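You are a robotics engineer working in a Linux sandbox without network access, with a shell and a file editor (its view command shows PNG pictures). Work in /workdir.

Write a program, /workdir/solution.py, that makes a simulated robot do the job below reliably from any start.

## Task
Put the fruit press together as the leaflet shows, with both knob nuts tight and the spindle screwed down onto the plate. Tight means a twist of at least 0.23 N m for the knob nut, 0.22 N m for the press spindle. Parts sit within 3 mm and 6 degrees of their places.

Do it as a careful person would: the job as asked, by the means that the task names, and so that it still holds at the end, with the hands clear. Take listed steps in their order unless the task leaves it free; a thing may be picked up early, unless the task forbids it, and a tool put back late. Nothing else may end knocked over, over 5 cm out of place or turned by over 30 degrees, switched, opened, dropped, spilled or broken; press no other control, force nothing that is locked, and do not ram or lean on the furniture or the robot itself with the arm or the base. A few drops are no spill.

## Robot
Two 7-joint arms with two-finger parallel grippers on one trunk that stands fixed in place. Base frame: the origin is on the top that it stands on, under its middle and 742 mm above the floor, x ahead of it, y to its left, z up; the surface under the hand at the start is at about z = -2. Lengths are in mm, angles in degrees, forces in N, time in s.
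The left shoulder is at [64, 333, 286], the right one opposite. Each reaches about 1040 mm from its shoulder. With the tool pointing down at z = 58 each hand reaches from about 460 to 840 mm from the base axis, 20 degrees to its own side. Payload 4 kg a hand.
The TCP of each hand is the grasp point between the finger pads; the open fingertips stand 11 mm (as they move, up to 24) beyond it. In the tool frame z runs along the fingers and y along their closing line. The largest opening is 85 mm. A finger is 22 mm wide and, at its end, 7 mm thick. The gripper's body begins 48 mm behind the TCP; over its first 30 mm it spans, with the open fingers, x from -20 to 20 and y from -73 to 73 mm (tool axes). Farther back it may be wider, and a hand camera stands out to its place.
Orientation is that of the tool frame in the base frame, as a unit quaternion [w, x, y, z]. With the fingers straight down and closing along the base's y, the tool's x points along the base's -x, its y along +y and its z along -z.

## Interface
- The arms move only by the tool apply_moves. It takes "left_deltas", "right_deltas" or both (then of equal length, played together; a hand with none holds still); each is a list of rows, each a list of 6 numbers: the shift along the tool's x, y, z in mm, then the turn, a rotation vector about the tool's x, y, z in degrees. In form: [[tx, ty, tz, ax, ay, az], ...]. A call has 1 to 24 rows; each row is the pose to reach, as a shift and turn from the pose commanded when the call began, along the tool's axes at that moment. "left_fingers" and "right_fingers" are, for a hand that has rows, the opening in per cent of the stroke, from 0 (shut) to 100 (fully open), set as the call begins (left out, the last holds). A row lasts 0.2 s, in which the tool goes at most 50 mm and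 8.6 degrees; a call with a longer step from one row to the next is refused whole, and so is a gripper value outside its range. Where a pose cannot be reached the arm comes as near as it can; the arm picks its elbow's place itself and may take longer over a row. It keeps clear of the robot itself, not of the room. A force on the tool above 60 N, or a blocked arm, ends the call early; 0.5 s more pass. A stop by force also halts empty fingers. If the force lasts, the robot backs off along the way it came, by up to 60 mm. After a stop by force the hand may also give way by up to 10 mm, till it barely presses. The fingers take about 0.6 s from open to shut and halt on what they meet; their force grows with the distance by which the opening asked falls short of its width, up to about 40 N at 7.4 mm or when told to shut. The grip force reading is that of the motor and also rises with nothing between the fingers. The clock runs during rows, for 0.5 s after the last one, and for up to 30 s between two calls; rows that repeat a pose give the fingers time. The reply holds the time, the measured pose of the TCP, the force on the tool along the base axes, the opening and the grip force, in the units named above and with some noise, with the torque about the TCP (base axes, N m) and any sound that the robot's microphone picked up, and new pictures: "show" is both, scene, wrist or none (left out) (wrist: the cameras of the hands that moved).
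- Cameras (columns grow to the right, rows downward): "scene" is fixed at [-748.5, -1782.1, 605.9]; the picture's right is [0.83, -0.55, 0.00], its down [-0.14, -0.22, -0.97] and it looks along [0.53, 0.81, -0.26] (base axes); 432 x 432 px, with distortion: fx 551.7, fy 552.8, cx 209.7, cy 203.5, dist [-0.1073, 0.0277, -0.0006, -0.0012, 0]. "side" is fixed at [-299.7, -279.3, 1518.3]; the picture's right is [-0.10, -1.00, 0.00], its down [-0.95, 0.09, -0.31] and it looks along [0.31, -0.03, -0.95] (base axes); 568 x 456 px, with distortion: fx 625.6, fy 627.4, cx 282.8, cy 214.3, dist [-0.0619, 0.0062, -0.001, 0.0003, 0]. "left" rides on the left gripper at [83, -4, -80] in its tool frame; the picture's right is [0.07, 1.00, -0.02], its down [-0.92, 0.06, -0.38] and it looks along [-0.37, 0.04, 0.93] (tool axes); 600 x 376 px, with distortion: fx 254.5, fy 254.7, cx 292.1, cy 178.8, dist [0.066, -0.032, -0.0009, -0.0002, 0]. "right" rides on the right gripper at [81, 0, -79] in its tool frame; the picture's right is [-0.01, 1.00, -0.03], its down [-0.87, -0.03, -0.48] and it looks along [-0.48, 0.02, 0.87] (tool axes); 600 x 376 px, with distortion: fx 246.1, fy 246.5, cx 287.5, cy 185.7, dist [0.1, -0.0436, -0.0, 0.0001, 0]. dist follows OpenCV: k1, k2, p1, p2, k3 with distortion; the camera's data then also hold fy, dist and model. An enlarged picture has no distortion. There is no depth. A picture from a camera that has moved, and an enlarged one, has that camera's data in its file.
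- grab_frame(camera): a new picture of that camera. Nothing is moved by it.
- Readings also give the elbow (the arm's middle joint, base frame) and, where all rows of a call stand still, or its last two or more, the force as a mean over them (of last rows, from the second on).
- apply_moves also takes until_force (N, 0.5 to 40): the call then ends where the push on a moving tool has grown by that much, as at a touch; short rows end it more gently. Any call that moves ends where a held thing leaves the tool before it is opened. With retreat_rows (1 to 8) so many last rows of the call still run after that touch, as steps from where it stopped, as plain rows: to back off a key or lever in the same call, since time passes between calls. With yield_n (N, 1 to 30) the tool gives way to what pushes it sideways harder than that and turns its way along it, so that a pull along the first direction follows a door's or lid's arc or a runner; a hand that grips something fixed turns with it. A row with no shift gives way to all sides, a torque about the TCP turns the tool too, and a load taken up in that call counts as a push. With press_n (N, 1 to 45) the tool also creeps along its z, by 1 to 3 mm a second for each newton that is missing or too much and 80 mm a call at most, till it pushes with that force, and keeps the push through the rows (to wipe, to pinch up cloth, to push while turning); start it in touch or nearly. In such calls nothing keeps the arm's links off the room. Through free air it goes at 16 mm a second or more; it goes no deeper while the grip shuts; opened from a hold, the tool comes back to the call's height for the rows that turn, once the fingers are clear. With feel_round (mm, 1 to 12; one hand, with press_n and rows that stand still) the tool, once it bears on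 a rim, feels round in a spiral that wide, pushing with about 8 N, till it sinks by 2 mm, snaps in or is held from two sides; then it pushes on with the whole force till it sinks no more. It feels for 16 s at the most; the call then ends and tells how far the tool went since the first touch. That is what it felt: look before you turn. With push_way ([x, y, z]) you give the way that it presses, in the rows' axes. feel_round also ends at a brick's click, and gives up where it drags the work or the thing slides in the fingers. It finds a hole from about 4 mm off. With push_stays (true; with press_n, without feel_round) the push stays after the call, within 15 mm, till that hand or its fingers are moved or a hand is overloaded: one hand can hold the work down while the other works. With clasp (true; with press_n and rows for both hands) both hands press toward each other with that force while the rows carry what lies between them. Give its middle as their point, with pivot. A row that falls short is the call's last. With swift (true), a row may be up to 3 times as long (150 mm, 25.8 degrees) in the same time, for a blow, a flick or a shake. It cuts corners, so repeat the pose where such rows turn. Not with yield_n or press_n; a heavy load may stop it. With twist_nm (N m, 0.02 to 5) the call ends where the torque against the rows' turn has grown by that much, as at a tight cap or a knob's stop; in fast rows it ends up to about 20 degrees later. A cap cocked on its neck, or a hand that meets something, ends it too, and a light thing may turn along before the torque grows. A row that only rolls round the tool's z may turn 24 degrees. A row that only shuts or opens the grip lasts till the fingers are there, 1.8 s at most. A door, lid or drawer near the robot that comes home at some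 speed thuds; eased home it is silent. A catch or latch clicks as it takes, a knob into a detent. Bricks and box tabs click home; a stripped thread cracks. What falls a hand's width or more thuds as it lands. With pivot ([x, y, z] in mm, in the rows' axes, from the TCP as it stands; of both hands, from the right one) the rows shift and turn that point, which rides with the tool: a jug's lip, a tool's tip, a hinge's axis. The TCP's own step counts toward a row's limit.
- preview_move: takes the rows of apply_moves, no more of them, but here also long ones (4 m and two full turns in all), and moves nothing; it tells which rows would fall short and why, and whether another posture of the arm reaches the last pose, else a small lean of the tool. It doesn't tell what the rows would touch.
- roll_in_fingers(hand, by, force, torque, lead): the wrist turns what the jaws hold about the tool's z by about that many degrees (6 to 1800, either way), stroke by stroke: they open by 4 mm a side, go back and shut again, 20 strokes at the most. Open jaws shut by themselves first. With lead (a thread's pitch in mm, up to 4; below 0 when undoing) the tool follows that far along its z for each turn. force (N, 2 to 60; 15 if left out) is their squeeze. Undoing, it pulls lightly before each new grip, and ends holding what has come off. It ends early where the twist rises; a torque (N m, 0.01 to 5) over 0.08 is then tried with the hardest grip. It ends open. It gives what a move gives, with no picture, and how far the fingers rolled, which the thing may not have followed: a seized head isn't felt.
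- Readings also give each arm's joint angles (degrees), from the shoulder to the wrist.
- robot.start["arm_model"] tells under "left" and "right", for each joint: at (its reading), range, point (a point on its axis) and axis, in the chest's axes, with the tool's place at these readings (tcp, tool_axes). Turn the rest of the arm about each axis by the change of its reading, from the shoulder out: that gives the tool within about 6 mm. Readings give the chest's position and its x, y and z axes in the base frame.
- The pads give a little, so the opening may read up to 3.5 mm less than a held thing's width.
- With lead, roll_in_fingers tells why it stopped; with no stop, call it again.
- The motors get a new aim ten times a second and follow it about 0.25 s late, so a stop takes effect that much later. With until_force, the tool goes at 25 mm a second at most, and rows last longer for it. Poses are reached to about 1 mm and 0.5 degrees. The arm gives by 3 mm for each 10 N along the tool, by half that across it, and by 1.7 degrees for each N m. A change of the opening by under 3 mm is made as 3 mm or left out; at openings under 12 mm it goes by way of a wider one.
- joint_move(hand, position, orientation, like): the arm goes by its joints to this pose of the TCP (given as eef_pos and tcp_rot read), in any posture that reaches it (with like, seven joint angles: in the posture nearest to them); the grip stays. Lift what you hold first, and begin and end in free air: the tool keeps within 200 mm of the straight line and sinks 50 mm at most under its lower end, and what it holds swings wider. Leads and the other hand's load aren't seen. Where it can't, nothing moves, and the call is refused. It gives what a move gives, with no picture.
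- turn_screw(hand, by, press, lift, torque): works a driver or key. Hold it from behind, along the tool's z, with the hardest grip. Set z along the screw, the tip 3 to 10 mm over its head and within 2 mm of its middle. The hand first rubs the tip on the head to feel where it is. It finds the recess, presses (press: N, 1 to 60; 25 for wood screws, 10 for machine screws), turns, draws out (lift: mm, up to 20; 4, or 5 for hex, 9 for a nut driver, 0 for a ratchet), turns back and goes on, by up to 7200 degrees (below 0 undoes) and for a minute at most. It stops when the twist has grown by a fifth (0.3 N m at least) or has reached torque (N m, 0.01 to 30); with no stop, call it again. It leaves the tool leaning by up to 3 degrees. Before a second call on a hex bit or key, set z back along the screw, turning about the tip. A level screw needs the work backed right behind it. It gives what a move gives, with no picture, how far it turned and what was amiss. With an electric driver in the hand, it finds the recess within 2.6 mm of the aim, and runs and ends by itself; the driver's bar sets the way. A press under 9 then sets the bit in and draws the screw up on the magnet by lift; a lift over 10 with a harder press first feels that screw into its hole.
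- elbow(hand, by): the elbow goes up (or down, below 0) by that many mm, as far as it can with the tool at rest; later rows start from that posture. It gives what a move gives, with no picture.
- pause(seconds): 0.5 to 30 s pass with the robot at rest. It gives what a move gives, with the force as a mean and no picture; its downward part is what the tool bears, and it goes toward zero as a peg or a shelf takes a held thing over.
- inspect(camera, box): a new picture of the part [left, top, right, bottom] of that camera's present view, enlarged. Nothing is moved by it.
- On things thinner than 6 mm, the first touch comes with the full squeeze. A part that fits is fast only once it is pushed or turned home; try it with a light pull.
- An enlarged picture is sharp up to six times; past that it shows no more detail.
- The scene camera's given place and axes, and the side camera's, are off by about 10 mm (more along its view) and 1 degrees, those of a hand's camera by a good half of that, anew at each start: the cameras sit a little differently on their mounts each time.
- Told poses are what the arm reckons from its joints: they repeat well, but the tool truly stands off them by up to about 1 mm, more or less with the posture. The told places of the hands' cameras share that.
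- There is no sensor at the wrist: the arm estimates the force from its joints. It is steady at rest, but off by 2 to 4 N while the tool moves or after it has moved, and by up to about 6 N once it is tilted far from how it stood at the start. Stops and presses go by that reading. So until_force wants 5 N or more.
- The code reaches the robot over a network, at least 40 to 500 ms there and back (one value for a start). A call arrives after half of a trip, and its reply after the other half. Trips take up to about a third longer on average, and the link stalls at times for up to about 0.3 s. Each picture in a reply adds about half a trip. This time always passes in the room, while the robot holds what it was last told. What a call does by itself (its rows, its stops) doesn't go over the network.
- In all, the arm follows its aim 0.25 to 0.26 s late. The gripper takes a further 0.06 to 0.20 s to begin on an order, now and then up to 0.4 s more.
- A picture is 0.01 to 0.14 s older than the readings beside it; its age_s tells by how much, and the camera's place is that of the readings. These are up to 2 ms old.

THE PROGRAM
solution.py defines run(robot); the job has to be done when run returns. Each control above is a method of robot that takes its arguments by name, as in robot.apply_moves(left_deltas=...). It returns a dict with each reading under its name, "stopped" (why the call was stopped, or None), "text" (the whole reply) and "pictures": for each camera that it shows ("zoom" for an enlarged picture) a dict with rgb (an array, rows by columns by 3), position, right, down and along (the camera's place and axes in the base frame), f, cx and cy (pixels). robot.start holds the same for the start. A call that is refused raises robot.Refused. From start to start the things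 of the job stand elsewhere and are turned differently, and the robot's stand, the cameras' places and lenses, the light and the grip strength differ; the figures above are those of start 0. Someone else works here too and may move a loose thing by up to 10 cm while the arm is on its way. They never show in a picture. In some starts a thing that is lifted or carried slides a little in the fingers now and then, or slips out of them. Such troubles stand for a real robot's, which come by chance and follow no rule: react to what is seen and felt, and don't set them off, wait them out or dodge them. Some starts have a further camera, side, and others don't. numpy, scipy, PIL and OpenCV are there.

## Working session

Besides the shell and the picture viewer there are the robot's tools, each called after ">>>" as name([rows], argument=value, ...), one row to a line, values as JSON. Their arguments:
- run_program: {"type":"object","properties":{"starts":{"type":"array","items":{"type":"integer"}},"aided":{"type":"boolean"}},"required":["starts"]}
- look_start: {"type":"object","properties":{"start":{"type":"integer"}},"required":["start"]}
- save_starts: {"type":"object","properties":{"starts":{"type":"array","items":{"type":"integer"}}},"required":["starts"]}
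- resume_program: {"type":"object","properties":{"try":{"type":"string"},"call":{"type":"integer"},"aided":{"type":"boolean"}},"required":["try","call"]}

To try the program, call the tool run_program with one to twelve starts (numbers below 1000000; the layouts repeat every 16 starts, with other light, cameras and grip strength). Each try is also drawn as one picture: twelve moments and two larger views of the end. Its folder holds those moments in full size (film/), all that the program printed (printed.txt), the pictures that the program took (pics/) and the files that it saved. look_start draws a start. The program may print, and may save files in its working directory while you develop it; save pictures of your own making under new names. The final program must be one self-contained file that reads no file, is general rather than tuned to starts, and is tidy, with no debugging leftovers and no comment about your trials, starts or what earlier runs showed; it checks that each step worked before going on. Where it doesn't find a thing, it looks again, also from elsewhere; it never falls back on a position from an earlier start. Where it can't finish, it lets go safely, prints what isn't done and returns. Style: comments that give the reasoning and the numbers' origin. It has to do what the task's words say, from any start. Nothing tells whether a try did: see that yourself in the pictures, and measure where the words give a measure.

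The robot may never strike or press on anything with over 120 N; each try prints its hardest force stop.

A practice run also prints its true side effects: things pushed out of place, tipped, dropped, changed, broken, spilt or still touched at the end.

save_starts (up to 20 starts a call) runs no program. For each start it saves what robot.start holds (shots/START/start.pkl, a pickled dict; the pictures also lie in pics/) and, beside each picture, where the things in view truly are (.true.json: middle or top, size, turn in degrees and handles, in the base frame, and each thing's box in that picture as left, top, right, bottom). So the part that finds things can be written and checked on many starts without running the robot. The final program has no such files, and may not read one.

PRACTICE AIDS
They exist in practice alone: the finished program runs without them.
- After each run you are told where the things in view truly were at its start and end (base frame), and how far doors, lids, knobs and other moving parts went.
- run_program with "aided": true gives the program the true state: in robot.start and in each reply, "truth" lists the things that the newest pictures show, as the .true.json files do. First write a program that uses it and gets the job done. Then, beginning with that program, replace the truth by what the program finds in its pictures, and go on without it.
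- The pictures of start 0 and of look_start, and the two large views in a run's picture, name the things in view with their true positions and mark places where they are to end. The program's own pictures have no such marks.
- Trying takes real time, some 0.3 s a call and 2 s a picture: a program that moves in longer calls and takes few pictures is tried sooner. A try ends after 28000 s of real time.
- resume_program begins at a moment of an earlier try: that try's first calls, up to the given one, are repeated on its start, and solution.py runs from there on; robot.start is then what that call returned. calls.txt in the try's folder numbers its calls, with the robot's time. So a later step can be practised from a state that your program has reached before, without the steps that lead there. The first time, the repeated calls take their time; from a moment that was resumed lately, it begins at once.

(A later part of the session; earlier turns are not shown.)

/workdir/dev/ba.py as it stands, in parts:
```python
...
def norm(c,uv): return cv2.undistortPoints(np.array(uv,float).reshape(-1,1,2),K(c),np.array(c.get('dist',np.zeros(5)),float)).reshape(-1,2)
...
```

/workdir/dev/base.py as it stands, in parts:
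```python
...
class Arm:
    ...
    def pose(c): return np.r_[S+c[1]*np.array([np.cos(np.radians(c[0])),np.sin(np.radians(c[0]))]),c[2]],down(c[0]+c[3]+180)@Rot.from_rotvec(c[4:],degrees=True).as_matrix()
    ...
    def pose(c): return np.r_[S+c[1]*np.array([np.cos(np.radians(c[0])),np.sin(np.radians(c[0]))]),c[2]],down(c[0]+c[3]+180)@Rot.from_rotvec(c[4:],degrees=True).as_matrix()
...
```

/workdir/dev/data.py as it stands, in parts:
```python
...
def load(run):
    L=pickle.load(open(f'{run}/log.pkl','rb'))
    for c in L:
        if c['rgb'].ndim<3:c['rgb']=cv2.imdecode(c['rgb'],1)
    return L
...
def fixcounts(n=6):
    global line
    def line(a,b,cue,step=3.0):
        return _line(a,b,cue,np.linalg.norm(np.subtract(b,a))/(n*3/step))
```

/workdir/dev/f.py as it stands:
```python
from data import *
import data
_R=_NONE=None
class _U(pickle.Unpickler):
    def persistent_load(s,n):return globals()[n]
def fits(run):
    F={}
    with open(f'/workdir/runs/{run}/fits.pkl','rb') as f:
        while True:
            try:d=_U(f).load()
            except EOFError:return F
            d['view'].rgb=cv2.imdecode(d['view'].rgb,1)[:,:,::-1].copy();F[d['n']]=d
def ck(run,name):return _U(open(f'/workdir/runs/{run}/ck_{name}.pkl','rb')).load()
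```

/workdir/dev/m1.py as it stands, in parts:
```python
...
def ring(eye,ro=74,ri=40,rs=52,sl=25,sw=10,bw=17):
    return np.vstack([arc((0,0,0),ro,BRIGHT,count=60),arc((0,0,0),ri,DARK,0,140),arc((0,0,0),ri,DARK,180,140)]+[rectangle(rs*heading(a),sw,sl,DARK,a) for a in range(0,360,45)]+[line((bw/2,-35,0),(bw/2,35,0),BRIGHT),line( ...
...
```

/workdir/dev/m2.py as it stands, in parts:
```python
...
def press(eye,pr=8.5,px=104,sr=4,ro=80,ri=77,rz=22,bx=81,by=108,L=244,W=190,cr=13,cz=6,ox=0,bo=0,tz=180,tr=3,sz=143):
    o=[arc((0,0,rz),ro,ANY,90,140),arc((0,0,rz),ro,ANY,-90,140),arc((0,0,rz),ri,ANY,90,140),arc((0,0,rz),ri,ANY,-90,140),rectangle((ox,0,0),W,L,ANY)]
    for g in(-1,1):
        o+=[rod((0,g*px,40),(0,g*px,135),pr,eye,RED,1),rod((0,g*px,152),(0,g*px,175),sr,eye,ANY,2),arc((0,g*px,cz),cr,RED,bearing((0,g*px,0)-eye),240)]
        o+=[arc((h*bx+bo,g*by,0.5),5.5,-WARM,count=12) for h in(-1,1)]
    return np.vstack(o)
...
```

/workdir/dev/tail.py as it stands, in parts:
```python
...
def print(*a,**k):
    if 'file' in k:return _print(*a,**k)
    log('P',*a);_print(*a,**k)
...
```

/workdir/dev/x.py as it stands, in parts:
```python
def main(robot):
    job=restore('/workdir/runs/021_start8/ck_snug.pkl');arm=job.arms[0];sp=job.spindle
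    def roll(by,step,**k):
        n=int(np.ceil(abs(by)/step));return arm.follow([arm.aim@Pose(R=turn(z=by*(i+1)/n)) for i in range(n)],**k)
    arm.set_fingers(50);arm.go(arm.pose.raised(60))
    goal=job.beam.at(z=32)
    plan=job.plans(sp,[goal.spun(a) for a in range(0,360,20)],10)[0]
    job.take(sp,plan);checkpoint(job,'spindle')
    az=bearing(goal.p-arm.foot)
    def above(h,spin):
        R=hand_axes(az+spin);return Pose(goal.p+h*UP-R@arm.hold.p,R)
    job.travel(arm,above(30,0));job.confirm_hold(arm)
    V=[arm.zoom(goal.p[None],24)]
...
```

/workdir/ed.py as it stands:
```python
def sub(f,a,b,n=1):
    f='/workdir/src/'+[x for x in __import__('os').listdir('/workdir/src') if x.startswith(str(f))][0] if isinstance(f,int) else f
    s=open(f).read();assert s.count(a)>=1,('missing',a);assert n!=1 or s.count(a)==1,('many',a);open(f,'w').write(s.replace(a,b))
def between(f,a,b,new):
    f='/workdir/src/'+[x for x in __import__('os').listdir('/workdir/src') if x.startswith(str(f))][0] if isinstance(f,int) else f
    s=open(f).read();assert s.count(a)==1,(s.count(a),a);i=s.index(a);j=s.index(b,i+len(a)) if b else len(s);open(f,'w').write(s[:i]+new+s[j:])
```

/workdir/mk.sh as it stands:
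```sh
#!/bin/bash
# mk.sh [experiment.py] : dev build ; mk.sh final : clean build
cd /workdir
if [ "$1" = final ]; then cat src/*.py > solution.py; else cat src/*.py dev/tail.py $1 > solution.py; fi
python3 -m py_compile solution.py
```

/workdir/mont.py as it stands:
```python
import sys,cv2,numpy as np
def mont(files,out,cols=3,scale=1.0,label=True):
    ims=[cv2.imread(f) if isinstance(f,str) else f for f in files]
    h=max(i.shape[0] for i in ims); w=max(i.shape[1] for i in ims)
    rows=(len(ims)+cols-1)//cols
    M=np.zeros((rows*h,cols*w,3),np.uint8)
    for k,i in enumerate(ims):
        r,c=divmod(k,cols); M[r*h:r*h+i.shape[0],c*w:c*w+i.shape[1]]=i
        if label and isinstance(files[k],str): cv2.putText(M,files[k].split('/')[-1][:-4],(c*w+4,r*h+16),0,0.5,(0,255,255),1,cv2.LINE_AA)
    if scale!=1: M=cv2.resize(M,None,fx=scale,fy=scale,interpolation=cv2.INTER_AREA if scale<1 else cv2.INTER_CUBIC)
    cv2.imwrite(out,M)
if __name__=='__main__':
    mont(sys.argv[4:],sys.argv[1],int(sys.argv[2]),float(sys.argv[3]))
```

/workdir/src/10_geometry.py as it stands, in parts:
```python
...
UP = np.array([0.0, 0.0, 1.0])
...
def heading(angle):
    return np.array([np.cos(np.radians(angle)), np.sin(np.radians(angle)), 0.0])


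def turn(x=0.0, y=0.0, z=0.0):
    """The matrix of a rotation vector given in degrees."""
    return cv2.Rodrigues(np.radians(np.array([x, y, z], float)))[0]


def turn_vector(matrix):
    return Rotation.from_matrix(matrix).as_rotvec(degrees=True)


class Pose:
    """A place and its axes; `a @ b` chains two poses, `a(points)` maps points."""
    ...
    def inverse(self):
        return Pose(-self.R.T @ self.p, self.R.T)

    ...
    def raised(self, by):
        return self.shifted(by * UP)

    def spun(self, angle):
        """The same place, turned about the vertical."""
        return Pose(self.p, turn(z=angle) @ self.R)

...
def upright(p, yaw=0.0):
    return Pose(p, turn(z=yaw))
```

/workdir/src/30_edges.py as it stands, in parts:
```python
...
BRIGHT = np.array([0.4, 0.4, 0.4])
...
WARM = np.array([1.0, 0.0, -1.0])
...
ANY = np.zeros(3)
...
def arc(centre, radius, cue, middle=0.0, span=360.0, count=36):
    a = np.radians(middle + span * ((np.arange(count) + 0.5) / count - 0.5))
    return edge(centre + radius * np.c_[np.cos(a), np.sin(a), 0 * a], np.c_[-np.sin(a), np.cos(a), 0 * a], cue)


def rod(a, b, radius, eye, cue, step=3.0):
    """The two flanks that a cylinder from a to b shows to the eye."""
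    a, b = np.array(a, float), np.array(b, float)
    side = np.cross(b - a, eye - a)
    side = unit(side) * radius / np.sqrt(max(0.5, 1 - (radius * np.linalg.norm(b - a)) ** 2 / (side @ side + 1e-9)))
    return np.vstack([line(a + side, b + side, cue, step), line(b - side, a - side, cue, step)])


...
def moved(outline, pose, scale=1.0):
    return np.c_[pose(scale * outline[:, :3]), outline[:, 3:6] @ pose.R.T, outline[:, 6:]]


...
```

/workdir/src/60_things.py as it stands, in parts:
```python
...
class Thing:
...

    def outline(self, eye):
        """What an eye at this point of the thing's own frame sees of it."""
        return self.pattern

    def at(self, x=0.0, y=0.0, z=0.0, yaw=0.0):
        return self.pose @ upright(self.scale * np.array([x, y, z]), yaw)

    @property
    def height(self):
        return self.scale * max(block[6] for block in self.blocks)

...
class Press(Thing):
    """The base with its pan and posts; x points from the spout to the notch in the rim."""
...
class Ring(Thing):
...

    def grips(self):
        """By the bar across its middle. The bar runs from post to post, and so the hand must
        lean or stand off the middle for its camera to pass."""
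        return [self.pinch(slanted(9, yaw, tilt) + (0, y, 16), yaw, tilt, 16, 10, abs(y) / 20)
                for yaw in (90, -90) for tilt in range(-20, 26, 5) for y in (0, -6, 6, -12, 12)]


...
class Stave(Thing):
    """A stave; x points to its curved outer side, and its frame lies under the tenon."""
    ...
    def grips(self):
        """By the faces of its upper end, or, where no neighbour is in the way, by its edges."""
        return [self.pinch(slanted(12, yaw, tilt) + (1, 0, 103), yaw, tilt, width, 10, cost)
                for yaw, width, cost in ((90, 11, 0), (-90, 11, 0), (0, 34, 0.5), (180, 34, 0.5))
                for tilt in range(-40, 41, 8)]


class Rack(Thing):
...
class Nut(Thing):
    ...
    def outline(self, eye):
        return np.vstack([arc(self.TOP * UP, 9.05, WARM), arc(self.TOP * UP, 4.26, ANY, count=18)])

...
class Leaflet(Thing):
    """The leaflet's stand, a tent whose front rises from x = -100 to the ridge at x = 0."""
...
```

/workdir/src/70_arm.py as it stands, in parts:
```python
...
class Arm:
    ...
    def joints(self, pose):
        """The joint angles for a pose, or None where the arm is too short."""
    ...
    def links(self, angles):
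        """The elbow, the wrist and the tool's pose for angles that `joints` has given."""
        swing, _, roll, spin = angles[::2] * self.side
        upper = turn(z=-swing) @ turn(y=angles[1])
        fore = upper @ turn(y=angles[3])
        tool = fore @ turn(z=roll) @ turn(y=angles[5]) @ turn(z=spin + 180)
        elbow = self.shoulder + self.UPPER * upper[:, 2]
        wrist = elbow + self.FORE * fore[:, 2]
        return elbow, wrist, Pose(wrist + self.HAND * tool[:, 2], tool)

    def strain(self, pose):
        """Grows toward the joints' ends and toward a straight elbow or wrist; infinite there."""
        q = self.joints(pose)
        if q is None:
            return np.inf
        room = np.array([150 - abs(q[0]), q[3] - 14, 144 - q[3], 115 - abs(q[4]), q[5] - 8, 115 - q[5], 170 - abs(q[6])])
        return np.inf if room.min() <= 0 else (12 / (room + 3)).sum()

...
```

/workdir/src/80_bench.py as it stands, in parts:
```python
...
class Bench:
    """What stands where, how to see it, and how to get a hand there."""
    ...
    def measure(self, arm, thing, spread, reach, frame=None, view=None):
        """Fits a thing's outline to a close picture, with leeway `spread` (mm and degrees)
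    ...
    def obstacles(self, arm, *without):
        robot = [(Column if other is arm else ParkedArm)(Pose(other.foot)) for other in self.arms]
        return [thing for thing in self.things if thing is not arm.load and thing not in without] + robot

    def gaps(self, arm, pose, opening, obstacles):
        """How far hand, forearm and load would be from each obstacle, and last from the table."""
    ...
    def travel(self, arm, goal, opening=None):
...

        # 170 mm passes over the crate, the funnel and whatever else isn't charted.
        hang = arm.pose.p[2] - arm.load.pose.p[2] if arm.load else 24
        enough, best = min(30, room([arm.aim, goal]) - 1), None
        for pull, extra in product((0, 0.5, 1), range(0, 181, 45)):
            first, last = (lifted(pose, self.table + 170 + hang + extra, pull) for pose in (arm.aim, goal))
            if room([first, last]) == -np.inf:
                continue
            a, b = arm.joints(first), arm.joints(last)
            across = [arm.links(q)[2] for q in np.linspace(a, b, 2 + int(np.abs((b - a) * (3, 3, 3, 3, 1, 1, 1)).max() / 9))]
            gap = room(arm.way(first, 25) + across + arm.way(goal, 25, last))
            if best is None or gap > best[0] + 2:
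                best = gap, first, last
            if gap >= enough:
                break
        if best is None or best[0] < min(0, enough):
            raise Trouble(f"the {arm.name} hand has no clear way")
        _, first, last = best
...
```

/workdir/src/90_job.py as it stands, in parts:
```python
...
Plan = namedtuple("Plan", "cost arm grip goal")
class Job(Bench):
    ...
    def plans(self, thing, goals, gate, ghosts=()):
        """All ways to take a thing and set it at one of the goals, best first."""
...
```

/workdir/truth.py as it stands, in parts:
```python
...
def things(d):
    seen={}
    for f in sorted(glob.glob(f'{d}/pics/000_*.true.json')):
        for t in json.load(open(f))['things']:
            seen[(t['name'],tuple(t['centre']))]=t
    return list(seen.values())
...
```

View /workdir/runs/022_start8/film.png

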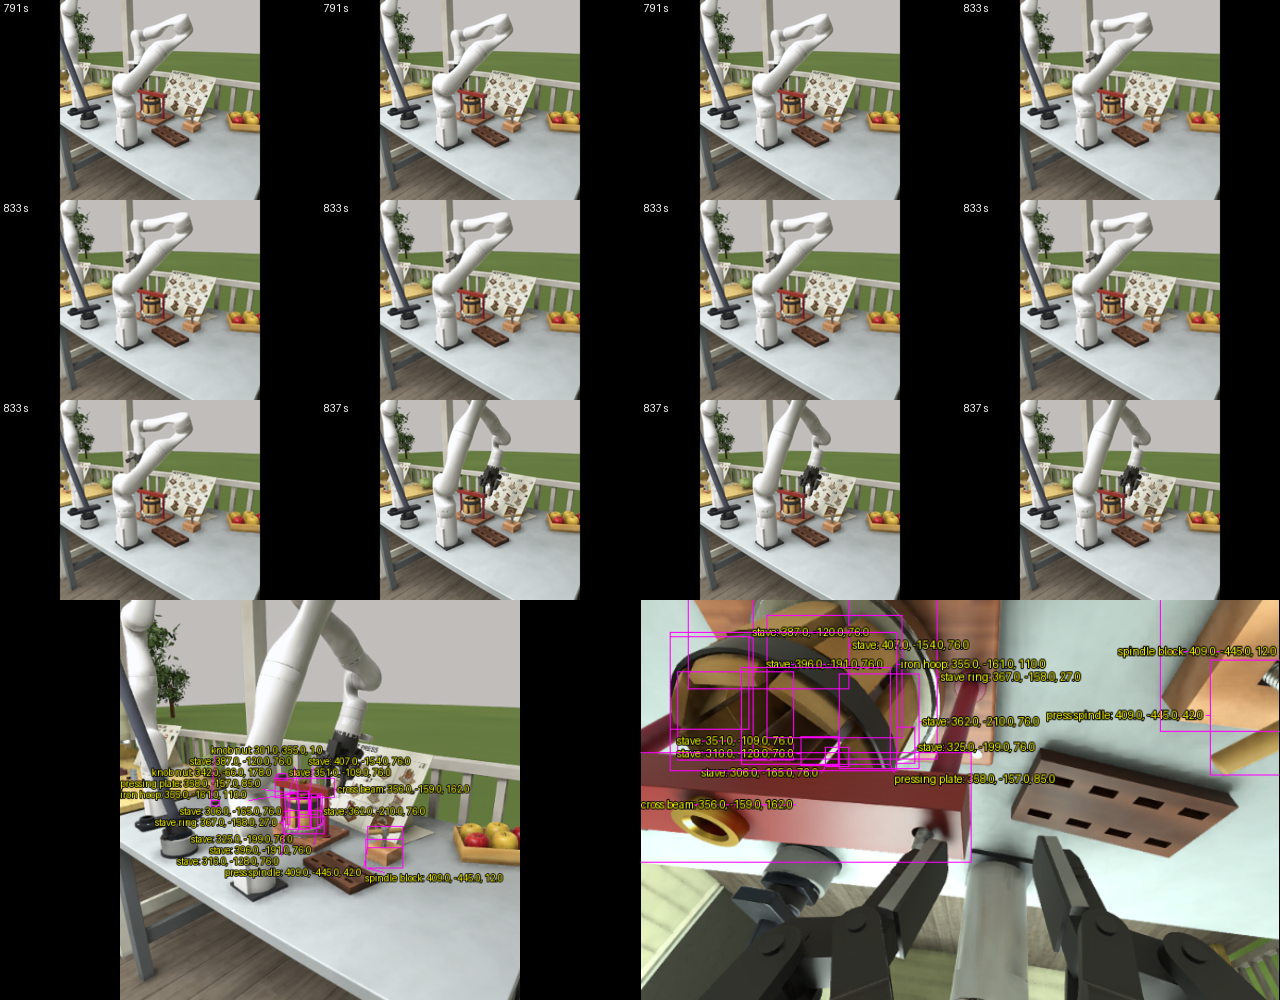

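```bash
cd /workdir && cat > e.py <<'E'
from ed import *
sub(70,'''        """The elbow, the wrist and the tool's pose for angles that `joints` has given."""
        swing, _, roll, spin = angles[::2] * self.side''','''        """The elbow, the wrist and the tool's pose at these joint angles."""
        swing, twist, roll, spin = angles[::2] * self.side''')
sub(70,'fore = upper @ turn(y=angles[3])','fore = upper @ turn(z=SG*twist) @ turn(y=angles[3])')
E
python3 e.py; cd dev; cat > t1.py <<'E'
from f import *
for r,n in (('021_start8','snug'),('019_start8','turned'),('017_start8','beam')):
  arm=ck(r,n).arms[0]
  for s in (1,-1):
    data.SG=s;e,w,p=arm.links(arm.angles);print(s,arm.angles,p.p-arm.pose.p,turn_vector(p.R.T@arm.pose.R),e)
s=pickle.load(open('/workdir/shots/8/start.pkl','rb'))
for a in('left','right'):print(np.round(s['arm_model'][a]['axis'],2).tolist(),s['arm_model'][a]['at'])
E
python3 t1.py
```

```text
1 [ -5.2  56.3 -95.2 105.   55.7  86.   25.6] [  8.35  11.74 -10.65] [-0.13 -0.05 -0.03] [ 408.65 -361.73  519.48]
-1 [ -5.2  56.3 -95.2 105.   55.7  86.   25.6] [-322.79 -516.95  411.99] [  92.18 -105.96   94.96] [ 408.65 -361.73  519.48]
1 [  81.6   22.6   52.5  107.9  -20.8   59.5 -127.4] [-4.97 -9.67  4.03] [-0.04 -0.05 -0.12] [  83.62 -170.02  674.49]
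-1 [  81.6   22.6   52.5  107.9  -20.8   59.5 -127.4] [-609.07  -60.68   61.78] [40.1  -6.   96.73] [  83.62 -170.02  674.49]
1 [ 34.8  11.6  -3.  105.2   0.6  63.2  59.9] [ 1.3  -0.76  0.08] [-0.03  0.09  0.04] [ 129.48 -281.71  698.21]
-1 [ 34.8  11.6  -3.  105.2   0.6  63.2  59.9] [ 22.89 -32.34   0.14] [ 0.53  1.17 -5.83] [ 129.48 -281.71  698.21]
[[0.0, 0.0, -1.0], [0.6, 0.8, 0.0], [0.6, -0.45, 0.67], [0.67, 0.73, -0.11], [0.74, -0.64, 0.23], [0.66, 0.76, 0.0], [0.0, 0.0, -1.0]] [36.81, 48.14, -8.38, 28.8, 6.44, 103.25, 139.11]
[[0.0, 0.0, 1.0], [0.53, 0.85, 0.0], [0.01, -0.0, -1.0], [0.55, 0.84, 0.0], [-0.84, 0.55, 0.02], [0.55, 0.84, 0.0], [-0.0, -0.0, 1.0]] [-32.05, -0.36, 1.08, 91.62, -0.05, 88.7, -146.82]
```

```bash
cd /workdir && cat > e.py <<'E'
from ed import *
sub(70,'SG*twist','twist')
sub(80,'''            a, b = arm.joints(first), arm.joints(last)
''','''            a, b = arm.joints(first) + arm.angles - arm.joints(arm.aim), arm.joints(last)
''')
E
python3 e.py; sed -i 's/arm.go(arm.pose.raised(60))/arm.go(arm.pose.raised(60));roll(90,23)/' dev/x.py; ./mk.sh dev/x.py
```

```text
(no output)
```

>>> resume_program(try="021_start8", call=416, aided=true)

```text
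start 8: the program ran to its end; ended at 901 s after 40 calls; force stops 0; side effects: the hand isn't clear of fp spindle; picture: runs/023_start8/film.png
truly, at the start (base frame, mm): stave ring middle [322.0, 58.0, 3.0], turned -86.0 degrees; stave middle [230.0, -349.0, 51.0], turned 84.0 degrees; stave middle [225.0, -395.0, 51.0], turned 84.0 degrees; stave middle [221.0, -441.0, 51.0], turned 80.0 degrees; stave middle [216.0, -487.0, 51.0], turned 84.0 degrees; stave middle [288.0, -355.0, 51.0], turned -96.0 degrees; stave middle [283.0, -401.0, 51.0], turned -96.0 degrees; stave middle [278.0, -447.0, 51.0], turned -96.0 degrees; stave middle [274.0, -493.0, 51.0], turned -96.0 degrees; iron hoop middle [414.0, -638.0, 3.0], turned -47.0 degrees; pressing plate middle [336.0, 247.0, 40.0], turned -30.0 degrees; cross beam middle [108.0, 28.0, 7.0], turned -80.0 degrees; knob nut middle [214.0, 224.0, 1.0], turned -53.0 degrees; knob nut middle [301.0, 355.0, 1.0], turned -95.0 degrees; press spindle middle [409.0, -445.0, 42.0], turned 148.0 degrees; leaflet middle [613.0, -226.0, 126.0], turned -97.0 degrees
truly, at the end (base frame, mm): stave ring middle [367.0, -158.0, 27.0], turned -83.0 degrees; stave middle [306.0, -165.0, 76.0], turned 97.0 degrees; stave middle [362.0, -210.0, 76.0], turned -173.0 degrees; stave middle [351.0, -109.0, 76.0], turned 6.0 degrees; stave middle [325.0, -199.0, 76.0], turned 142.0 degrees; stave middle [407.0, -154.0, 76.0], turned -82.0 degrees; stave middle [396.0, -191.0, 76.0], turned -128.0 degrees; stave middle [387.0, -120.0, 76.0], turned -38.0 degrees; stave middle [316.0, -128.0, 76.0], turned 51.0 degrees; iron hoop middle [355.0, -161.0, 110.0], turned 47.0 degrees; pressing plate middle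 [358.0, -157.0, 85.0], turned -62.0 degrees; cross beam middle [356.0, -159.0, 162.0], turned -82.0 degrees; knob nut middle [342.0, -66.0, 178.0], turned -25.0 degrees; knob nut middle [301.0, 355.0, 1.0], turned -95.0 degrees; press spindle middle [356.0, -159.0, 203.0], turned 41.0 degrees; leaflet middle [613.0, -226.0, 126.0], turned -97.0 degrees
[-0.31  1.14  1.02] [ 356.16 -158.08  176.85] [np.float64(0.3472222222222222), np.float64(0.2361111111111111)] [ 2.25 -1.72 94.52] [ 25.1   6.4  -5.5 101.    0.8  72.7 159.1]
above [-0.24 -0.29  4.24] [0.1 2.5 1. ] [-0.35  0.07  0.09] [ -6.2 158.6]
press [ -1.52  -2.59 -11.55] [-5.2 -2.   8.3] [-0.43  0.06  0.16] [ -6.3 158.4]
None
turn [ -1.47   1.94 -13.67] [-3.4 -6.3  8.7] [-0.28  0.34  0.2 ] [ 3.2 50.8]
None
turn [  2.68   0.75 -15.88] [-5.9 -6.   7.4] [0.01 0.12 0.17] [ 12.6 -57.2]
None
turn [  0.01  -2.74 -17.97] [-5.5 -4.6  8.5] [-0.02  0.04  0.27] [  23.2 -165.1]
None
pull [ -0.06  -2.51 -18.12] [-1.7 -2.3 -9. ] [ 0.06 -0.02  0.25] [  23.2 -165.2]
```

```bash
cd /workdir && cut -c1-220 runs/023_start8/log.txt | grep -v " P " | sed -n '4,22p;38,50p'; P=($(ls runs/023_start8/pics/*.png)); python3 mont.py v/a.png 3 0.7 runs/023_start8/f00[1-7].jpg ${P[4]} ${P[5]} ${P[6]} ${P[7]} ${P[8]}
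```

```text
[3 835s] TAKE press spindle [ 410.   -444.     -2.37] right cost 2.6 grip [ 0.    0.   91.41] yaw 180 tilt 0
[4 838s]     joint r   -> [409.5, -444.4, 185.7] F [0.3, 2.8, 1.6] Tz 0.13 op 49.6 0.1 q3 0.3 q7 -11.8  
[5 839s]     apply r (2, [0.0, 0.0, 27.1, 0.0, 0.0, 0.0]) {'right_fingers': 100.0} -> [410.2, -444.1, 159.0] F [-2.1, 2.4, 0.2] Tz 0.02 op 85.3 0.0 q3 0.3 q7 -11.8  
[6 839s]   fit 1 press spindle  0.82 130 x [ 0.52  0.67 -0.02  0.    0.   -1.94] at [ 409.22 -444.32   -2.39] yaw 148.1 lean 0.0
[7 840s]     apply r (2, [-0.5, 0.7, 25.0, 0.0, 0.0, 1.9])  -> [409.2, -444.1, 133.7] F [-0.7, 3.3, 1.0] Tz 0.16 op 85.3 0.1 q3 0.9 q7 -13.3  
[8 840s]   fit 2 press spindle  0.76 130 x [-0.12 -0.05 -0.04  0.    0.   -0.01] at [ 409.35 -444.34   -2.42] yaw 148.1 lean 0.0
[9 842s]     apply r (5, [0.1, -0.1, 13.0, 0.0, 0.0, 0.0]) {'right_fingers': 42.5} -> [409.7, -444.4, 121.3] F [0.4, 0.5, 0.5] Tz 0.25 op 36.4 0.0 q3 0.9 q7 -13.2  
[10 844s]     apply r (6, [0.0, 0.0, 32.0, 0.0, 0.0, 0.0])  -> [409.0, -443.9, 89.2] F [-0.4, 4.0, 0.7] Tz 0.02 op 36.4 0.0 q3 0.9 q7 -13.1  
[11 846s]     apply r (4, [0.0, 0.0, 0.0, 0.0, 0.0, 0.0]) {'right_fingers': 0.0} -> [409.1, -443.9, 89.4] F [0.1, 4.0, 1.1] Tz 0.04 op 22.0 62.9 q3 0.9 q7 -13.1  
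[12 848s]     apply r (9, [0.0, 0.0, -78.0, 0.0, 0.0, 0.0])  -> [409.2, -444.5, 167.0] F [0.6, 3.0, -1.2] Tz -0.01 op 22.0 62.5 q3 1.2 q7 -13.2  
[13 848s]   fit 3 press spindle HELD 0.79 147 x [ 0.41 -0.57  2.09  0.65  1.22 -0.07] at [ 411.97 -444.8    73.11] yaw 148.1 lean 1.4
[13 848s] CHECKPOINT spindle 13
[14 850s]     apply r (4, [0.0, 0.0, -134.0, 0.0, 0.0, 0.0])  -> [408.9, -444.2, 301.2] F [-0.7, 2.2, -0.6] Tz 0.05 op 22.0 62.8 q3 1.7 q7 -13.3  
[15 853s]     joint r   -> [355.4, -161.7, 301.1] F [-1.3, 1.3, -0.6] Tz 0.12 op 22.0 62.5 q3 -3.6 q7 0.1  
[16 854s]     apply r (2, [0.0, 0.0, 1.3, 0.0, 0.0, 0.0])  -> [355.3, -161.9, 300.0] F [-1.5, 1.5, -0.2] Tz 0.07 op 22.0 62.8 q3 -3.6 q7 0.1  
[17 854s]   fit 4 press spindle HELD 0.76 148 x [-0.79  0.03  0.67  0.33  0.67 -0.07] at [ 356.43 -159.47  205.47] yaw -149.9 lean 1.9
[19 864s]     joint r   -> [358.4, -157.3, 300.3] F [-0.9, 1.1, -1.2] Tz 0.1 op 22.0 62.3 q3 -5.5 q7 159.1  
[21 866s]     apply r (6, [0.1, 1.2, 25.0, 0.0, 0.0, 0.0])  -> [358.7, -156.0, 275.6] F [-1.2, 1.6, 0.8] Tz 0.22 op 22.0 62.5 q3 -5.7 q7 158.7  
[22 868s]     apply r (6, [0.5, 0.1, 0.2, 0.0, 0.0, 0.0])  -> [357.1, -155.8, 275.2] F [-1.6, 2.5, -1.4] Tz 0.1 op 22.0 62.6 q3 -5.9 q7 158.5  
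[39 901s]     apply r (8, [-0.0, 0.0, -1.6, 0.0, -0.0, -180.0])  -> [357.8, -158.9, 284.6] F [-0.2, 2.1, 0.3] Tz 0.15 op 40.5 0.0 q3 -101.3 q7 -39.2  
[40 901s]   fit 7 press spindle  0.67 142 x [-0.06  0.1   0.39 -0.32 -0.47 -0.19] at [ 355.92 -160.36  159.02] yaw 40.7 lean 1.7
[40 901s] real 72 cpu 1
```

View /workdir/v/a.png

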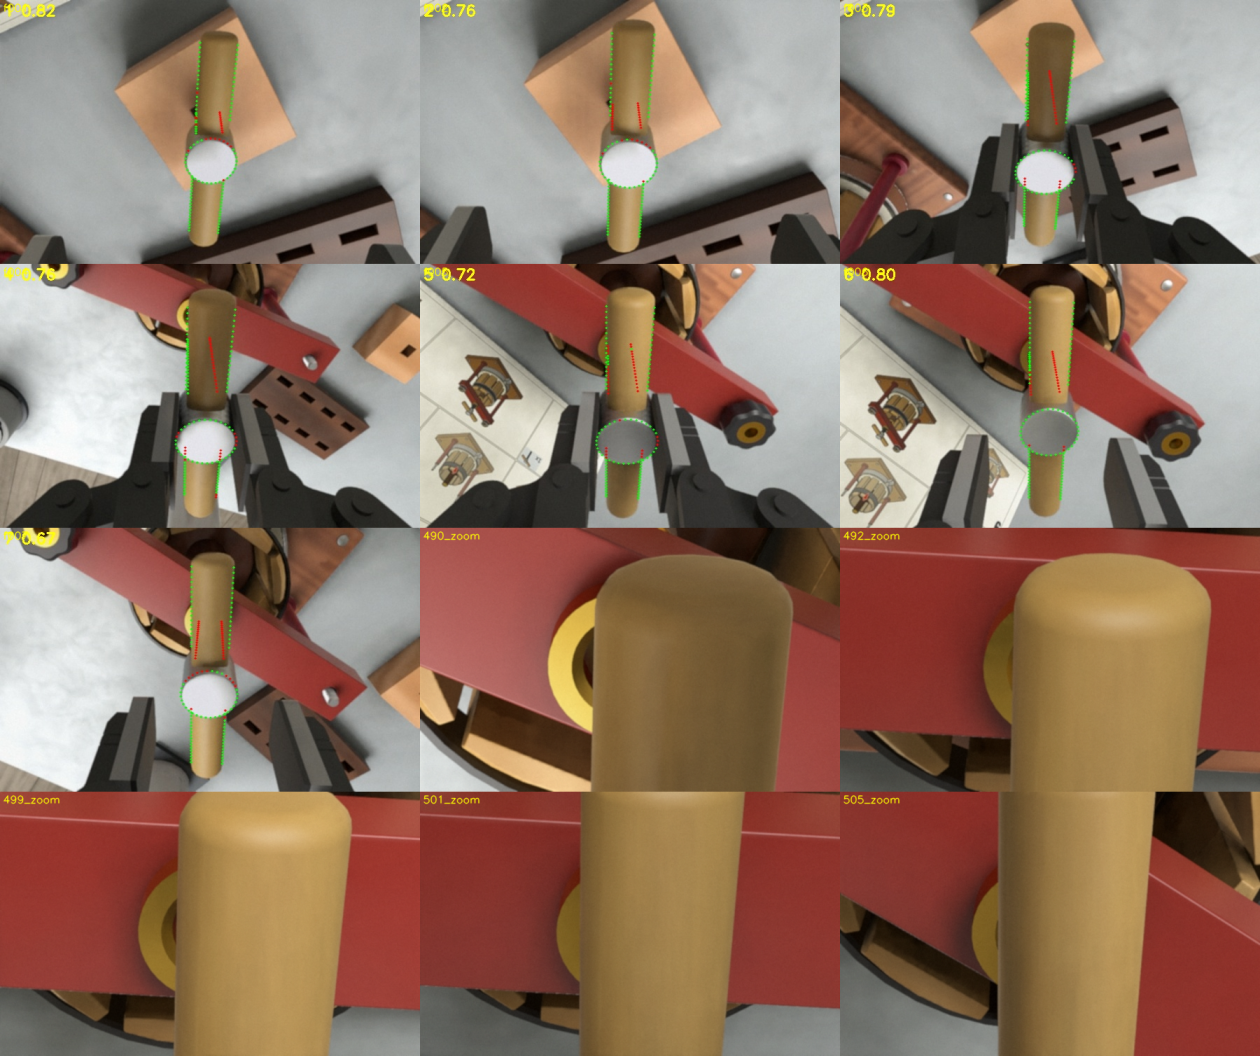

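```bash
cd /workdir/dev && cat > t1.py <<'E'
from f import *
F=fits('023_start8')
fixcounts(10)
def endcap(x,r,z,span):
    o=arc(0*UP,r,ANY,0,span,10)
    R=np.array([[0,0,1.],[0,-1,0],[1,0,0]])
    return moved(o,Pose((x,0,z),R))
def shape(eye,rt=11.2,r=8,h=84,L=55,re=5.5):
    far=endcap(-L+1,r-1,h,120)
    near=moved(arc(0*UP,r-1,ANY,180,120,10),Pose((L-1,0,h),np.array([[0,0,1.],[0,-1,0],[1,0,0]])))
    return np.vstack([arc(96*UP,rt,ANY,count=36),rod((18,0,h),(50,0,h),r,eye,ANY),rod((-26,0,h),(-50,0,h),r,eye,ANY),far,near])
ims=[]
for ns,p in (((1,2),upright((409.3,-444.3,-2.2),148.1)),((6,7),upright((356,-159.3,158.7),40.7))):
    p,im=measure(shape,p,[F[n]['view'] for n in ns],dict(rt=11.2,r=8,h=84,L=55),(2,2,1,1,1,2),reach=3);ims+=im
mont(ims,'../v/a.png',2)
E
python3 t1.py
```

```text
[ 409.25 -444.04   -2.06] 148.03 0.23 {'rt': 11.14, 'r': 7.99, 'h': 82.82, 'L': 57.6} [0.85 0.86]
[ 356.74 -158.69  159.35] 40.77 0.7 {'rt': 11.3, 'r': 7.98, 'h': 83.56, 'L': 55.6} [0.77 1.  ]
```

View /workdir/v/a.png

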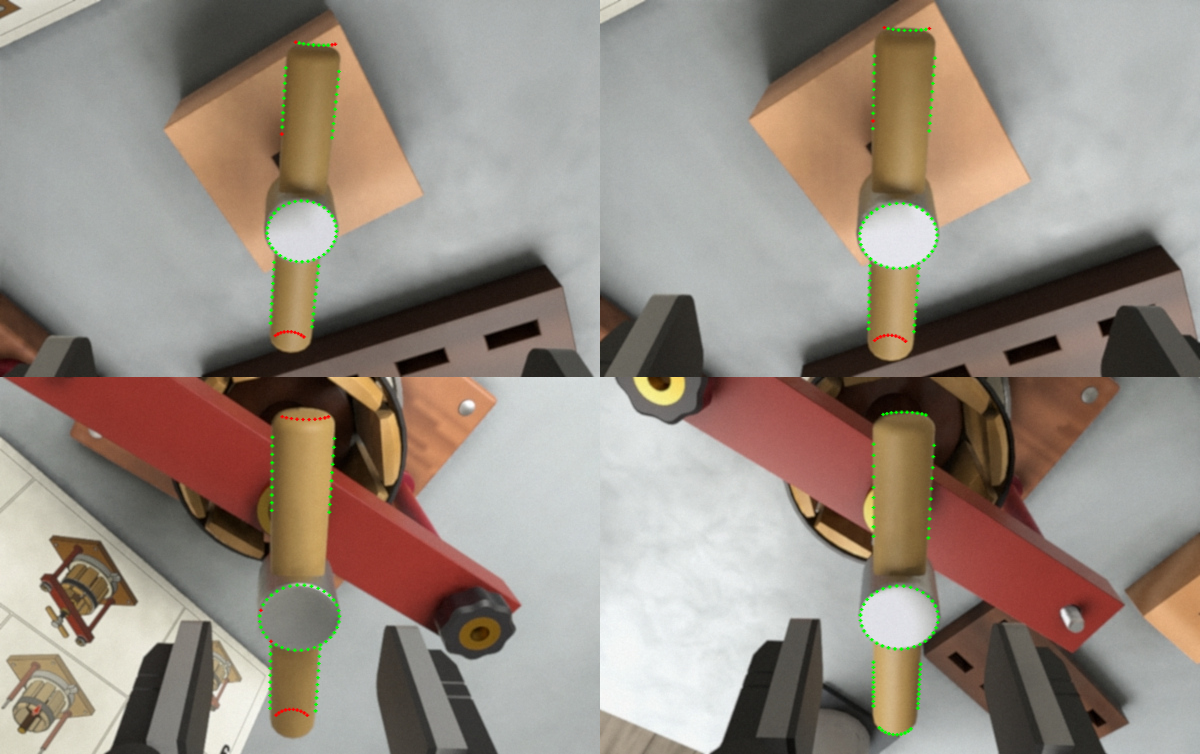

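```bash
cd /workdir && cat > e.py <<'E'
from ed import *
between(60,'''    def outline(self, eye):
        return np.vstack([arc(self.TOP * UP, 11.8, ANY)''','    def grips(self):','''    def outline(self, eye):
        """Hub and handle only; the handle hides the shaft from a hand that holds it."""
        z, across = self.HANDLE, turn(y=90)
        outline = np.vstack([arc(self.TOP * UP, 11.25, ANY),
                             rod((18, 0, z), (50, 0, z), 8, eye, ANY, 2) if eye[0] > 0 else rod((26, 0, z), (50, 0, z), 8, eye, ANY, 2),
                             rod((-26, 0, z), (-50, 0, z), 8, eye, ANY, 2) if eye[0] > 0 else rod((-18, 0, z), (-50, 0, z), 8, eye, ANY, 2),
                             *[moved(arc(0 * UP, 7, ANY, 180 * (x * eye[0] < 0), 120, 10), Pose((x, 0, z), across)) for x in (-54.5, 54.5)]])
        return outline

''')
between(60,'''        z, across = self.HANDLE, turn(y=90)''','    def grips(self):','''        parts = [arc(self.TOP * UP, 11.25, ANY)]
        for side in (-1, 1):
            parts += [rod((24 * side, 0, self.HANDLE), (50 * side, 0, self.HANDLE), 8, eye, ANY, 2),
                      moved(arc(0 * UP, 7, ANY, 180 * (side * eye[0] < 0), 120, 10),
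                            Pose((54.5 * side, 0, self.HANDLE), turn(y=90)))]
        return np.vstack(parts)

''')
sub(60,'arc(self.TOP * UP, 9.05, WARM)','arc(self.TOP * UP, 9.05, BRIGHT + WARM / 2)')
E
python3 e.py; cd dev; cat > t1.py <<'E'
from f import *
F=fits('023_start8')
class A:pass
for n in range(1,8):
    d=F[n];b=Bench.__new__(Bench);b.things=d['things'];a=A();a.opening=d['opening'];t=d['thing'];v=d['view']
    if d['held']:t.pose=v.tool@t.grips()[1].pose.inverse()
    elif n>5:t.pose=upright((356,-159.3,158.7),40.7)
    p,s=b.measure(a,t,d['spread'],d['reach'],d['frame'],v)
    print(n,p.p.round(1),round(p.lean,1),round(s,2),v.tool.inverse()(p.p))
print(pickle.load(open('det4.pkl','rb')))
import collections
for k in sorted(map(int,os.listdir('../shots'))):
    T={}
    for f in glob.glob(f'../shots/{k}/pics/*.true.json'):
        for t in json.load(open(f))['things']:T[t['name'],tuple(t.get('centre',()))]=t
    print(k,[(t['name'],t['tilt']) for t in T.values() if t.get('tilt',0)>2],len(T),end='; ')
print({t['name'] for t in T.values()})
E
python3 t1.py
```

```text
1 [ 409.  -444.2   -2.1] 0.0 0.99 [ -1.07   0.43 161.09]
2 [ 409.1 -444.2   -2.2] 0.0 1.0 [ -0.35  -0.02 135.85]
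3 [ 410.3 -445.    73.3] 0.3 1.0 [ 0.76 -0.25 93.75]
4 [ 355.9 -161.4  206.5] 0.1 0.98 [ 0.79 -0.33 93.47]
5 [ 355.5 -158.9  159.8] 0.6 0.97 [ 1.49  0.16 93.62]
6 [ 355.7 -159.2  159.8] 0.6 0.96 [  1.87   0.35 123.28]
7 [ 356.5 -158.5  159.6] 0.5 1.0 [ -0.47   0.31 125.05]
{'z': np.float64(-0.9650000000000034), 's': np.float64(0.9550000000000001), 'ring': [array([ 596.  , -636.  ,   -0.97,   30.  ]), array([ 630.  , -668.  ,   -0.97,   66.  ]), array([ 650.  , -606.  ,   -0.97,   30.  ])], 'press': [array([ 328.  , -260.  ,   -0.97,   36.  ]), array([ 324.  , -230.  ,   -0.97, -147.  ]), array([ 324.  , -290.  ,   -0.97,  -54.  ])], 'beam': [array([ 122.  , -202.  ,   -0.97,  129.  ]), array([ 144.  , -230.  ,   -0.97,  129.  ]), array([ 100.  , -176.  ,   -0.97,  129.  ])], 'hoop': [array([248.  , -42.  ,  -0.97,   0.  ]), array([256.  , 406.  ,  -0.97,   0.  ]), array([ 54.  , 338.  ,  -0.97,   0.  ])], 'plate': [array([148.  ,  88.  ,  -0.97,   0.  ]), array([ 430.  , -294.  ,   -0.97,    0.  ]), array([ 554.  , -394.  ,   -0.97,    0.  ])], 'nut': [array([116.  ,  -4.  ,  -0.97,   0.  ]), array([70.  , 44.  , -0.97,  0.  ]), array([ 182.  , -294.  ,   -0.97,    0.  ])], 'spindle': [array([ 540.  , -380.  ,   -0.97,  144.  ]), array([ 592.  , -420.  ,   -0.97,  138.  ]), array([ 316.  , -614.  ,   -0.97,   42.  ])], 'stave': [array([ 266.  , -548.  ,   -0.97,   42.  ]), array([ 298.  , -584.  ,   -0.97,   42.  ]), array([ 236.  , -514.  ,   -0.97,   42.  ])]}
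0 [] 16; 1 [] 16; 2 [] 16; 3 [] 16; 4 [] 16; 5 [] 16; 6 [] 16; 7 [] 16; 8 [] 16; 9 [] 16; 10 [] 16; 11 [] 16; 12 [] 16; 13 [] 16; 14 [] 16; 15 [] 16; 16 [] 16; 17 [] 16; 18 [] 16; 19 [] 16; 32 [] 16; 33 [] 16; 1000 [] 16; 1001 [] 16; {'stave', 'iron hoop', 'stave rack', 'stave ring', 'knob nut', 'cross beam', 'pressing plate', 'press spindle'}
```

```bash
cd /workdir/dev && cat > w.py <<'E'
from f import *
class FR:
    def __init__(s,k):s.start=pickle.load(open(f'/workdir/shots/{k}/start.pkl','rb'))
def world(k):
    D=pickle.load(open(f'/workdir/dev/det{k}.pkl','rb'));job=Job(FR(k));job.table,job.scale=D['z'],D['s'];s=job.scale
    def mk(K,n,i=0,dy=0,dz=0):
        t=K(upright(D[n][i][:3]+dz*UP,D[n][i][3]+dy),s);job.things.append(t);return t
    job.press,job.ring,job.beam,job.plate,job.hoop,job.rack=mk(Press,'press'),mk(Ring,'ring'),mk(Beam,'beam',0,90),mk(Plate,'plate'),mk(Hoop,'hoop'),mk(Rack,'stave')
    job.nuts=[mk(Nut,'nut',0),mk(Nut,'nut',1)];job.spindle=mk(Spindle,'spindle',0,0,6);job.block=mk(Block,'spindle');job.block.pose=upright(job.block.pose.p,job.press.pose.yaw)
    job.staves=[Stave(job.rack.at(*seat),s) for seat in Rack.SEATS];job.things+=job.staves
    job.things.append(Leaflet(job.press.at(290),1))
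    job.arms.sort(key=lambda arm: np.linalg.norm(job.press.pose.p - arm.foot))
    return job
KS=sorted(int(f[3:-4]) for f in os.listdir('/workdir/dev') if f.startswith('det') and f.endswith('.pkl'))
E
cat > t2.py <<'E'
from w import *
def d(job,p):return 'NONE' if not p else f"{'MH'[job.arms.index(p[0].arm)]}{p[0].cost:.0f}/{np.degrees(np.arcsin(p[0].grip.pose.R[2,0])):.0f}"
for k in KS:
    job=world(k);t0=time.time();out=[]
    def fit(t,goal,gate,short=0,flt=None):
        goals=[goal.spun(a).raised(short) for a in range(0,360,360//t.symmetry if t.symmetry and not flt else 20)]
        p=job.plans(t,goals,gate)
        q=[x for x in p if abs(x.grip.pose.R[2,0])<.01] if flt else p
        out.append(t.name.split()[-1]+' '+d(job,q)+(' ('+d(job,p)+')' if not q else ''));t.pose=goal
    fit(job.ring,job.press.at(z=26),19)
    slot=lambda a:job.ring.at(*52*heading(a)[:2],5,a)
    angles=range(0,360,45);empty,loose=list(angles),list(job.staves)
    for _ in range(8):
        table=[[(job.plans(st,[slot(a)],18,[Stave(slot(b),job.scale) for b in angles if b!=a]) or [Plan(1000,None,None,None)])[0] for st in loose] for a in empty]
        _,ch=linear_sum_assignment([[p.cost for p in r] for r in table])
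        row=0 if empty[0]==0 else min(range(len(ch)),key=lambda i:table[i][ch[i]].cost)
        st,p=loose[ch[row]],table[row][ch[row]];out.append(d(job,[p] if p.arm else []));st.pose=slot(empty[row]);loose.remove(st);del empty[row]
    fit(job.hoop,job.ring.at(z=90),35,21);fit(job.plate,job.ring.at(z=23),100);fit(job.beam,job.press.at(z=166),35)
    for n,y in zip(job.nuts,Press.POSTS):fit(n,job.press.at(0,y,191),12,0,1)
    fit(job.spindle,job.press.at(z=198),10,0,1)
    a=job.arms[0];print(k,' '.join(out),'| studs r',[round(np.linalg.norm((job.press.at(0,y).p-a.foot)[:2])) for y in Press.POSTS],round(time.time()-t0),flush=True)
E
python3 t2.py
```

```text
0 ring M12/10 M10/0 M11/0 M12/0 M12/-16 M15/0 M15/-8 M29/-24 M30/-24 hoop M16/0 plate M10/0 beam H10/0 nut M6/0 nut M6/0 spindle M3/0 | studs r [220, 261] 9
1 ring M7/0 M8/0 M9/0 M9/0 M8/0 M8/0 H12/0 M31/-24 M30/-24 hoop NONE (NONE) plate M7/0 beam M8/-20 nut M6/0 nut M6/0 spindle M2/0 | studs r [376, 356] 21
2 ring M7/5 M9/0 M8/0 M9/0 M9/0 M10/0 M10/0 M30/-24 M29/-24 hoop M19/0 plate M8/0 beam M10/-20 nut M6/0 nut M6/0 spindle M3/0 | studs r [377, 342] 23
3 ring M8/0 M10/0 M9/0 M9/0 M9/0 M9/0 H13/0 M29/-24 M29/-24 hoop NONE (NONE) plate M8/0 beam M7/-10 nut M6/0 nut M6/0 spindle M3/0 | studs r [315, 295] 18
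4 ring M8/5 M10/0 M9/0 M9/0 M8/0 M9/0 M11/0 M28/-24 M28/-24 hoop M19/0 plate M9/0 beam H9/0 nut NONE (M8/-20) nut NONE (M9/-30) spindle M2/0 | studs r [326, 258] 10
5 ring M9/0 H13/8 M10/0 H11/0 M12/-8 M12/-8 H18/0 M30/-24 H35/24 hoop M19/0 plate M8/0 beam M6/0 nut M7/0 nut NONE (M8/-20) spindle M2/0 | studs r [351, 422] 10
6 ring M14/5 M10/0 M10/0 M9/0 M10/0 M8/0 H14/0 M28/-24 M28/-24 hoop M16/0 plate M10/0 beam M9/-20 nut M7/0 nut M6/0 spindle M2/0 | studs r [283, 272] 19
7 ring M7/5 H12/0 M10/0 M10/0 H11/0 H11/0 M10/0 M30/-24 M32/-24 hoop M19/0 plate M8/0 beam M8/0 nut M6/0 nut M6/0 spindle M2/0 | studs r [346, 410] 13
8 ring M7/5 M10/0 M9/0 M11/0 M11/0 M11/0 H13/8 M29/-24 M32/-24 hoop M16/0 plate M9/0 beam M8/0 nut NONE (M7/10) nut M6/0 spindle M3/0 | studs r [320, 388] 12
9 ring M6/0 M11/-8 M8/0 M8/0 M9/0 M12/-8 H14/8 M31/-24 M30/-24 hoop NONE (NONE) plate M8/0 beam M6/0 nut M6/0 nut M6/0 spindle M2/0 | studs r [305, 389] 10
11 ring NONE (NONE) M11/0 M9/0 H11/0 M12/0 H12/0 H11/0 M29/-24 M30/-24 hoop M16/0 plate M11/10 beam M6/0 nut M8/0 nut NONE (H13/-40) spindle M2/0 | studs r [363, 466] 16
12 ring M7/5 M9/0 M9/0 M8/0 M8/0 M8/0 M11/0 M30/-24 M29/-24 hoop M19/0 plate M8/0 beam H12/0 nut M6/0 nut NONE (M12/-30) spindle M2/0 | studs r [373, 334] 11
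13 ring M6/5 H11/0 M11/-8 H12/0 H12/0 H12/0 H14/0 H35/24 NONE hoop M19/0 plate M8/0 beam M6/0 nut M6/0 nut M5/0 spindle NONE (NONE) | studs r [364, 427] 12
14 ring M7/5 M8/0 M8/0 M9/0 M9/0 M10/0 M10/0 M29/-24 M28/-24 hoop M16/0 plate M9/0 beam H9/0 nut NONE (M7/-10) nut NONE (M11/-30) spindle M2/0 | studs r [365, 326] 14
```

```bash
cd /workdir/dev && cat > t3.py <<'E'
from w import *
for k in KS:
    job=world(k);a=job.arms[0];r=lambda t,a=a:round(np.linalg.norm((t.pose.p-a.foot)[:2]))
    print(k,'spindle r',r(job.spindle),r(job.spindle,job.arms[1]),'press',r(job.press),job.press.pose.inverse()(job.spindle.pose.p)[:2].round(),'rack',r(job.rack),job.press.pose.inverse()(job.rack.pose.p)[:2].round(),[job.press.pose.inverse()(t.pose.p)[:2].round().tolist() for t in (job.ring,job.hoop,job.plate,job.beam,*job.nuts)],round(job.press.pose.yaw))
job=world(13);a=job.arms[0];t=job.spindle;ob=job.obstacles(a,t)
for g in t.grips():
    p=t.pose@g.pose;print(a.joints(p),a.strain(p),[(type(o).__name__,round(x)) for o,x in zip(ob,job.gaps(a,p,g.opening,ob)) if x<20])
E
python3 t3.py
```

```text
0 spindle r 321 912 press 222 [  28. -261.] rack 231 [-148. -272.] [[-65.0, -480.0], [15.0, 243.0], [40.0, 427.0], [-167.0, 214.0], [-45.0, 468.0], [-150.0, 499.0]] -3
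1 spindle r 535 488 press 351 [ 108. -241.] rack 291 [-152. -178.] [[-69.0, 249.0], [-49.0, -413.0], [-13.0, 396.0], [-228.0, 207.0], [-120.0, 379.0], [-227.0, 483.0]] -12
2 spindle r 577 525 press 346 [ 153. -237.] rack 290 [-188. -184.] [[-77.0, 259.0], [17.0, -414.0], [67.0, 434.0], [-225.0, 193.0], [-221.0, 459.0], [-28.0, 455.0]] -9
3 spindle r 499 559 press 288 [ 140. -229.] rack 262 [-177. -208.] [[-41.0, 250.0], [-125.0, -397.0], [22.0, 380.0], [-240.0, 298.0], [-172.0, 490.0], [-60.0, 494.0]] -3
4 spindle r 483 857 press 277 [ 101. -222.] rack 300 [-219. -197.] [[-4.0, -462.0], [63.0, 223.0], [59.0, 387.0], [-133.0, 168.0], [-21.0, 332.0], [-30.0, 398.0]] 36
5 spindle r 631 252 press 375 [  8. 383.] rack 170 [-200. -221.] [[-209.0, -442.0], [4.0, 220.0], [82.0, -250.0], [-181.0, 216.0], [-77.0, 339.0], [-133.0, 453.0]] 12
6 spindle r 529 1134 press 260 [ 69. 431.] rack 292 [-139. -251.] [[-62.0, 188.0], [-124.0, -456.0], [123.0, -185.0], [-241.0, 213.0], [-149.0, 334.0], [-98.0, 490.0]] 3
7 spindle r 393 850 press 366 [  14. -280.] rack 190 [-158. -151.] [[-8.0, 216.0], [-120.0, -386.0], [1.0, 427.0], [-234.0, 161.0], [-136.0, 394.0], [-189.0, 392.0]] 9
8 spindle r 369 851 press 342 [   8. -293.] rack 213 [-144. -244.] [[-10.0, 220.0], [-12.0, -486.0], [44.0, 404.0], [-216.0, 223.0], [25.0, 516.0], [-80.0, 400.0]] 9
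9 spindle r 657 428 press 335 [102. 374.] rack 208 [-118. -242.] [[6.0, 222.0], [-30.0, -488.0], [14.0, -194.0], [-164.0, 206.0], [-136.0, 476.0], [-266.0, 364.0]] 0
11 spindle r 380 769 press 406 [  33. -289.] rack 202 [-153. -148.] [[-204.0, -393.0], [93.0, 267.0], [64.0, 391.0], [-203.0, 214.0], [-140.0, 358.0], [-177.0, 496.0]] 9
12 spindle r 542 863 press 340 [  98. -259.] rack 284 [-235. -198.] [[27.0, 228.0], [-180.0, -470.0], [21.0, 417.0], [-230.0, 123.0], [-58.0, 396.0], [-155.0, 464.0]] 36
13 spindle r 366 473 press 385 [   1. -169.] rack 143 [-222. -152.] [[38.0, 249.0], [9.0, -500.0], [13.0, 391.0], [-219.0, 242.0], [-105.0, 399.0], [-182.0, 483.0]] -39
14 spindle r 472 807 press 332 [  61. -202.] rack 350 [-149. -233.] [[17.0, 237.0], [-139.0, -480.0], [26.0, 441.0], [-168.0, 174.0], [-46.0, 481.0], [-111.0, 328.0]] 36
[  45.66   26.44    0.    118.86    0.     34.7  -159.66] 2.19909629114227 [('Press', 14)]
[ 45.66  26.44   0.   118.86   0.    34.7   20.34] 1.3779055390269848 [('Press', 14)]
```

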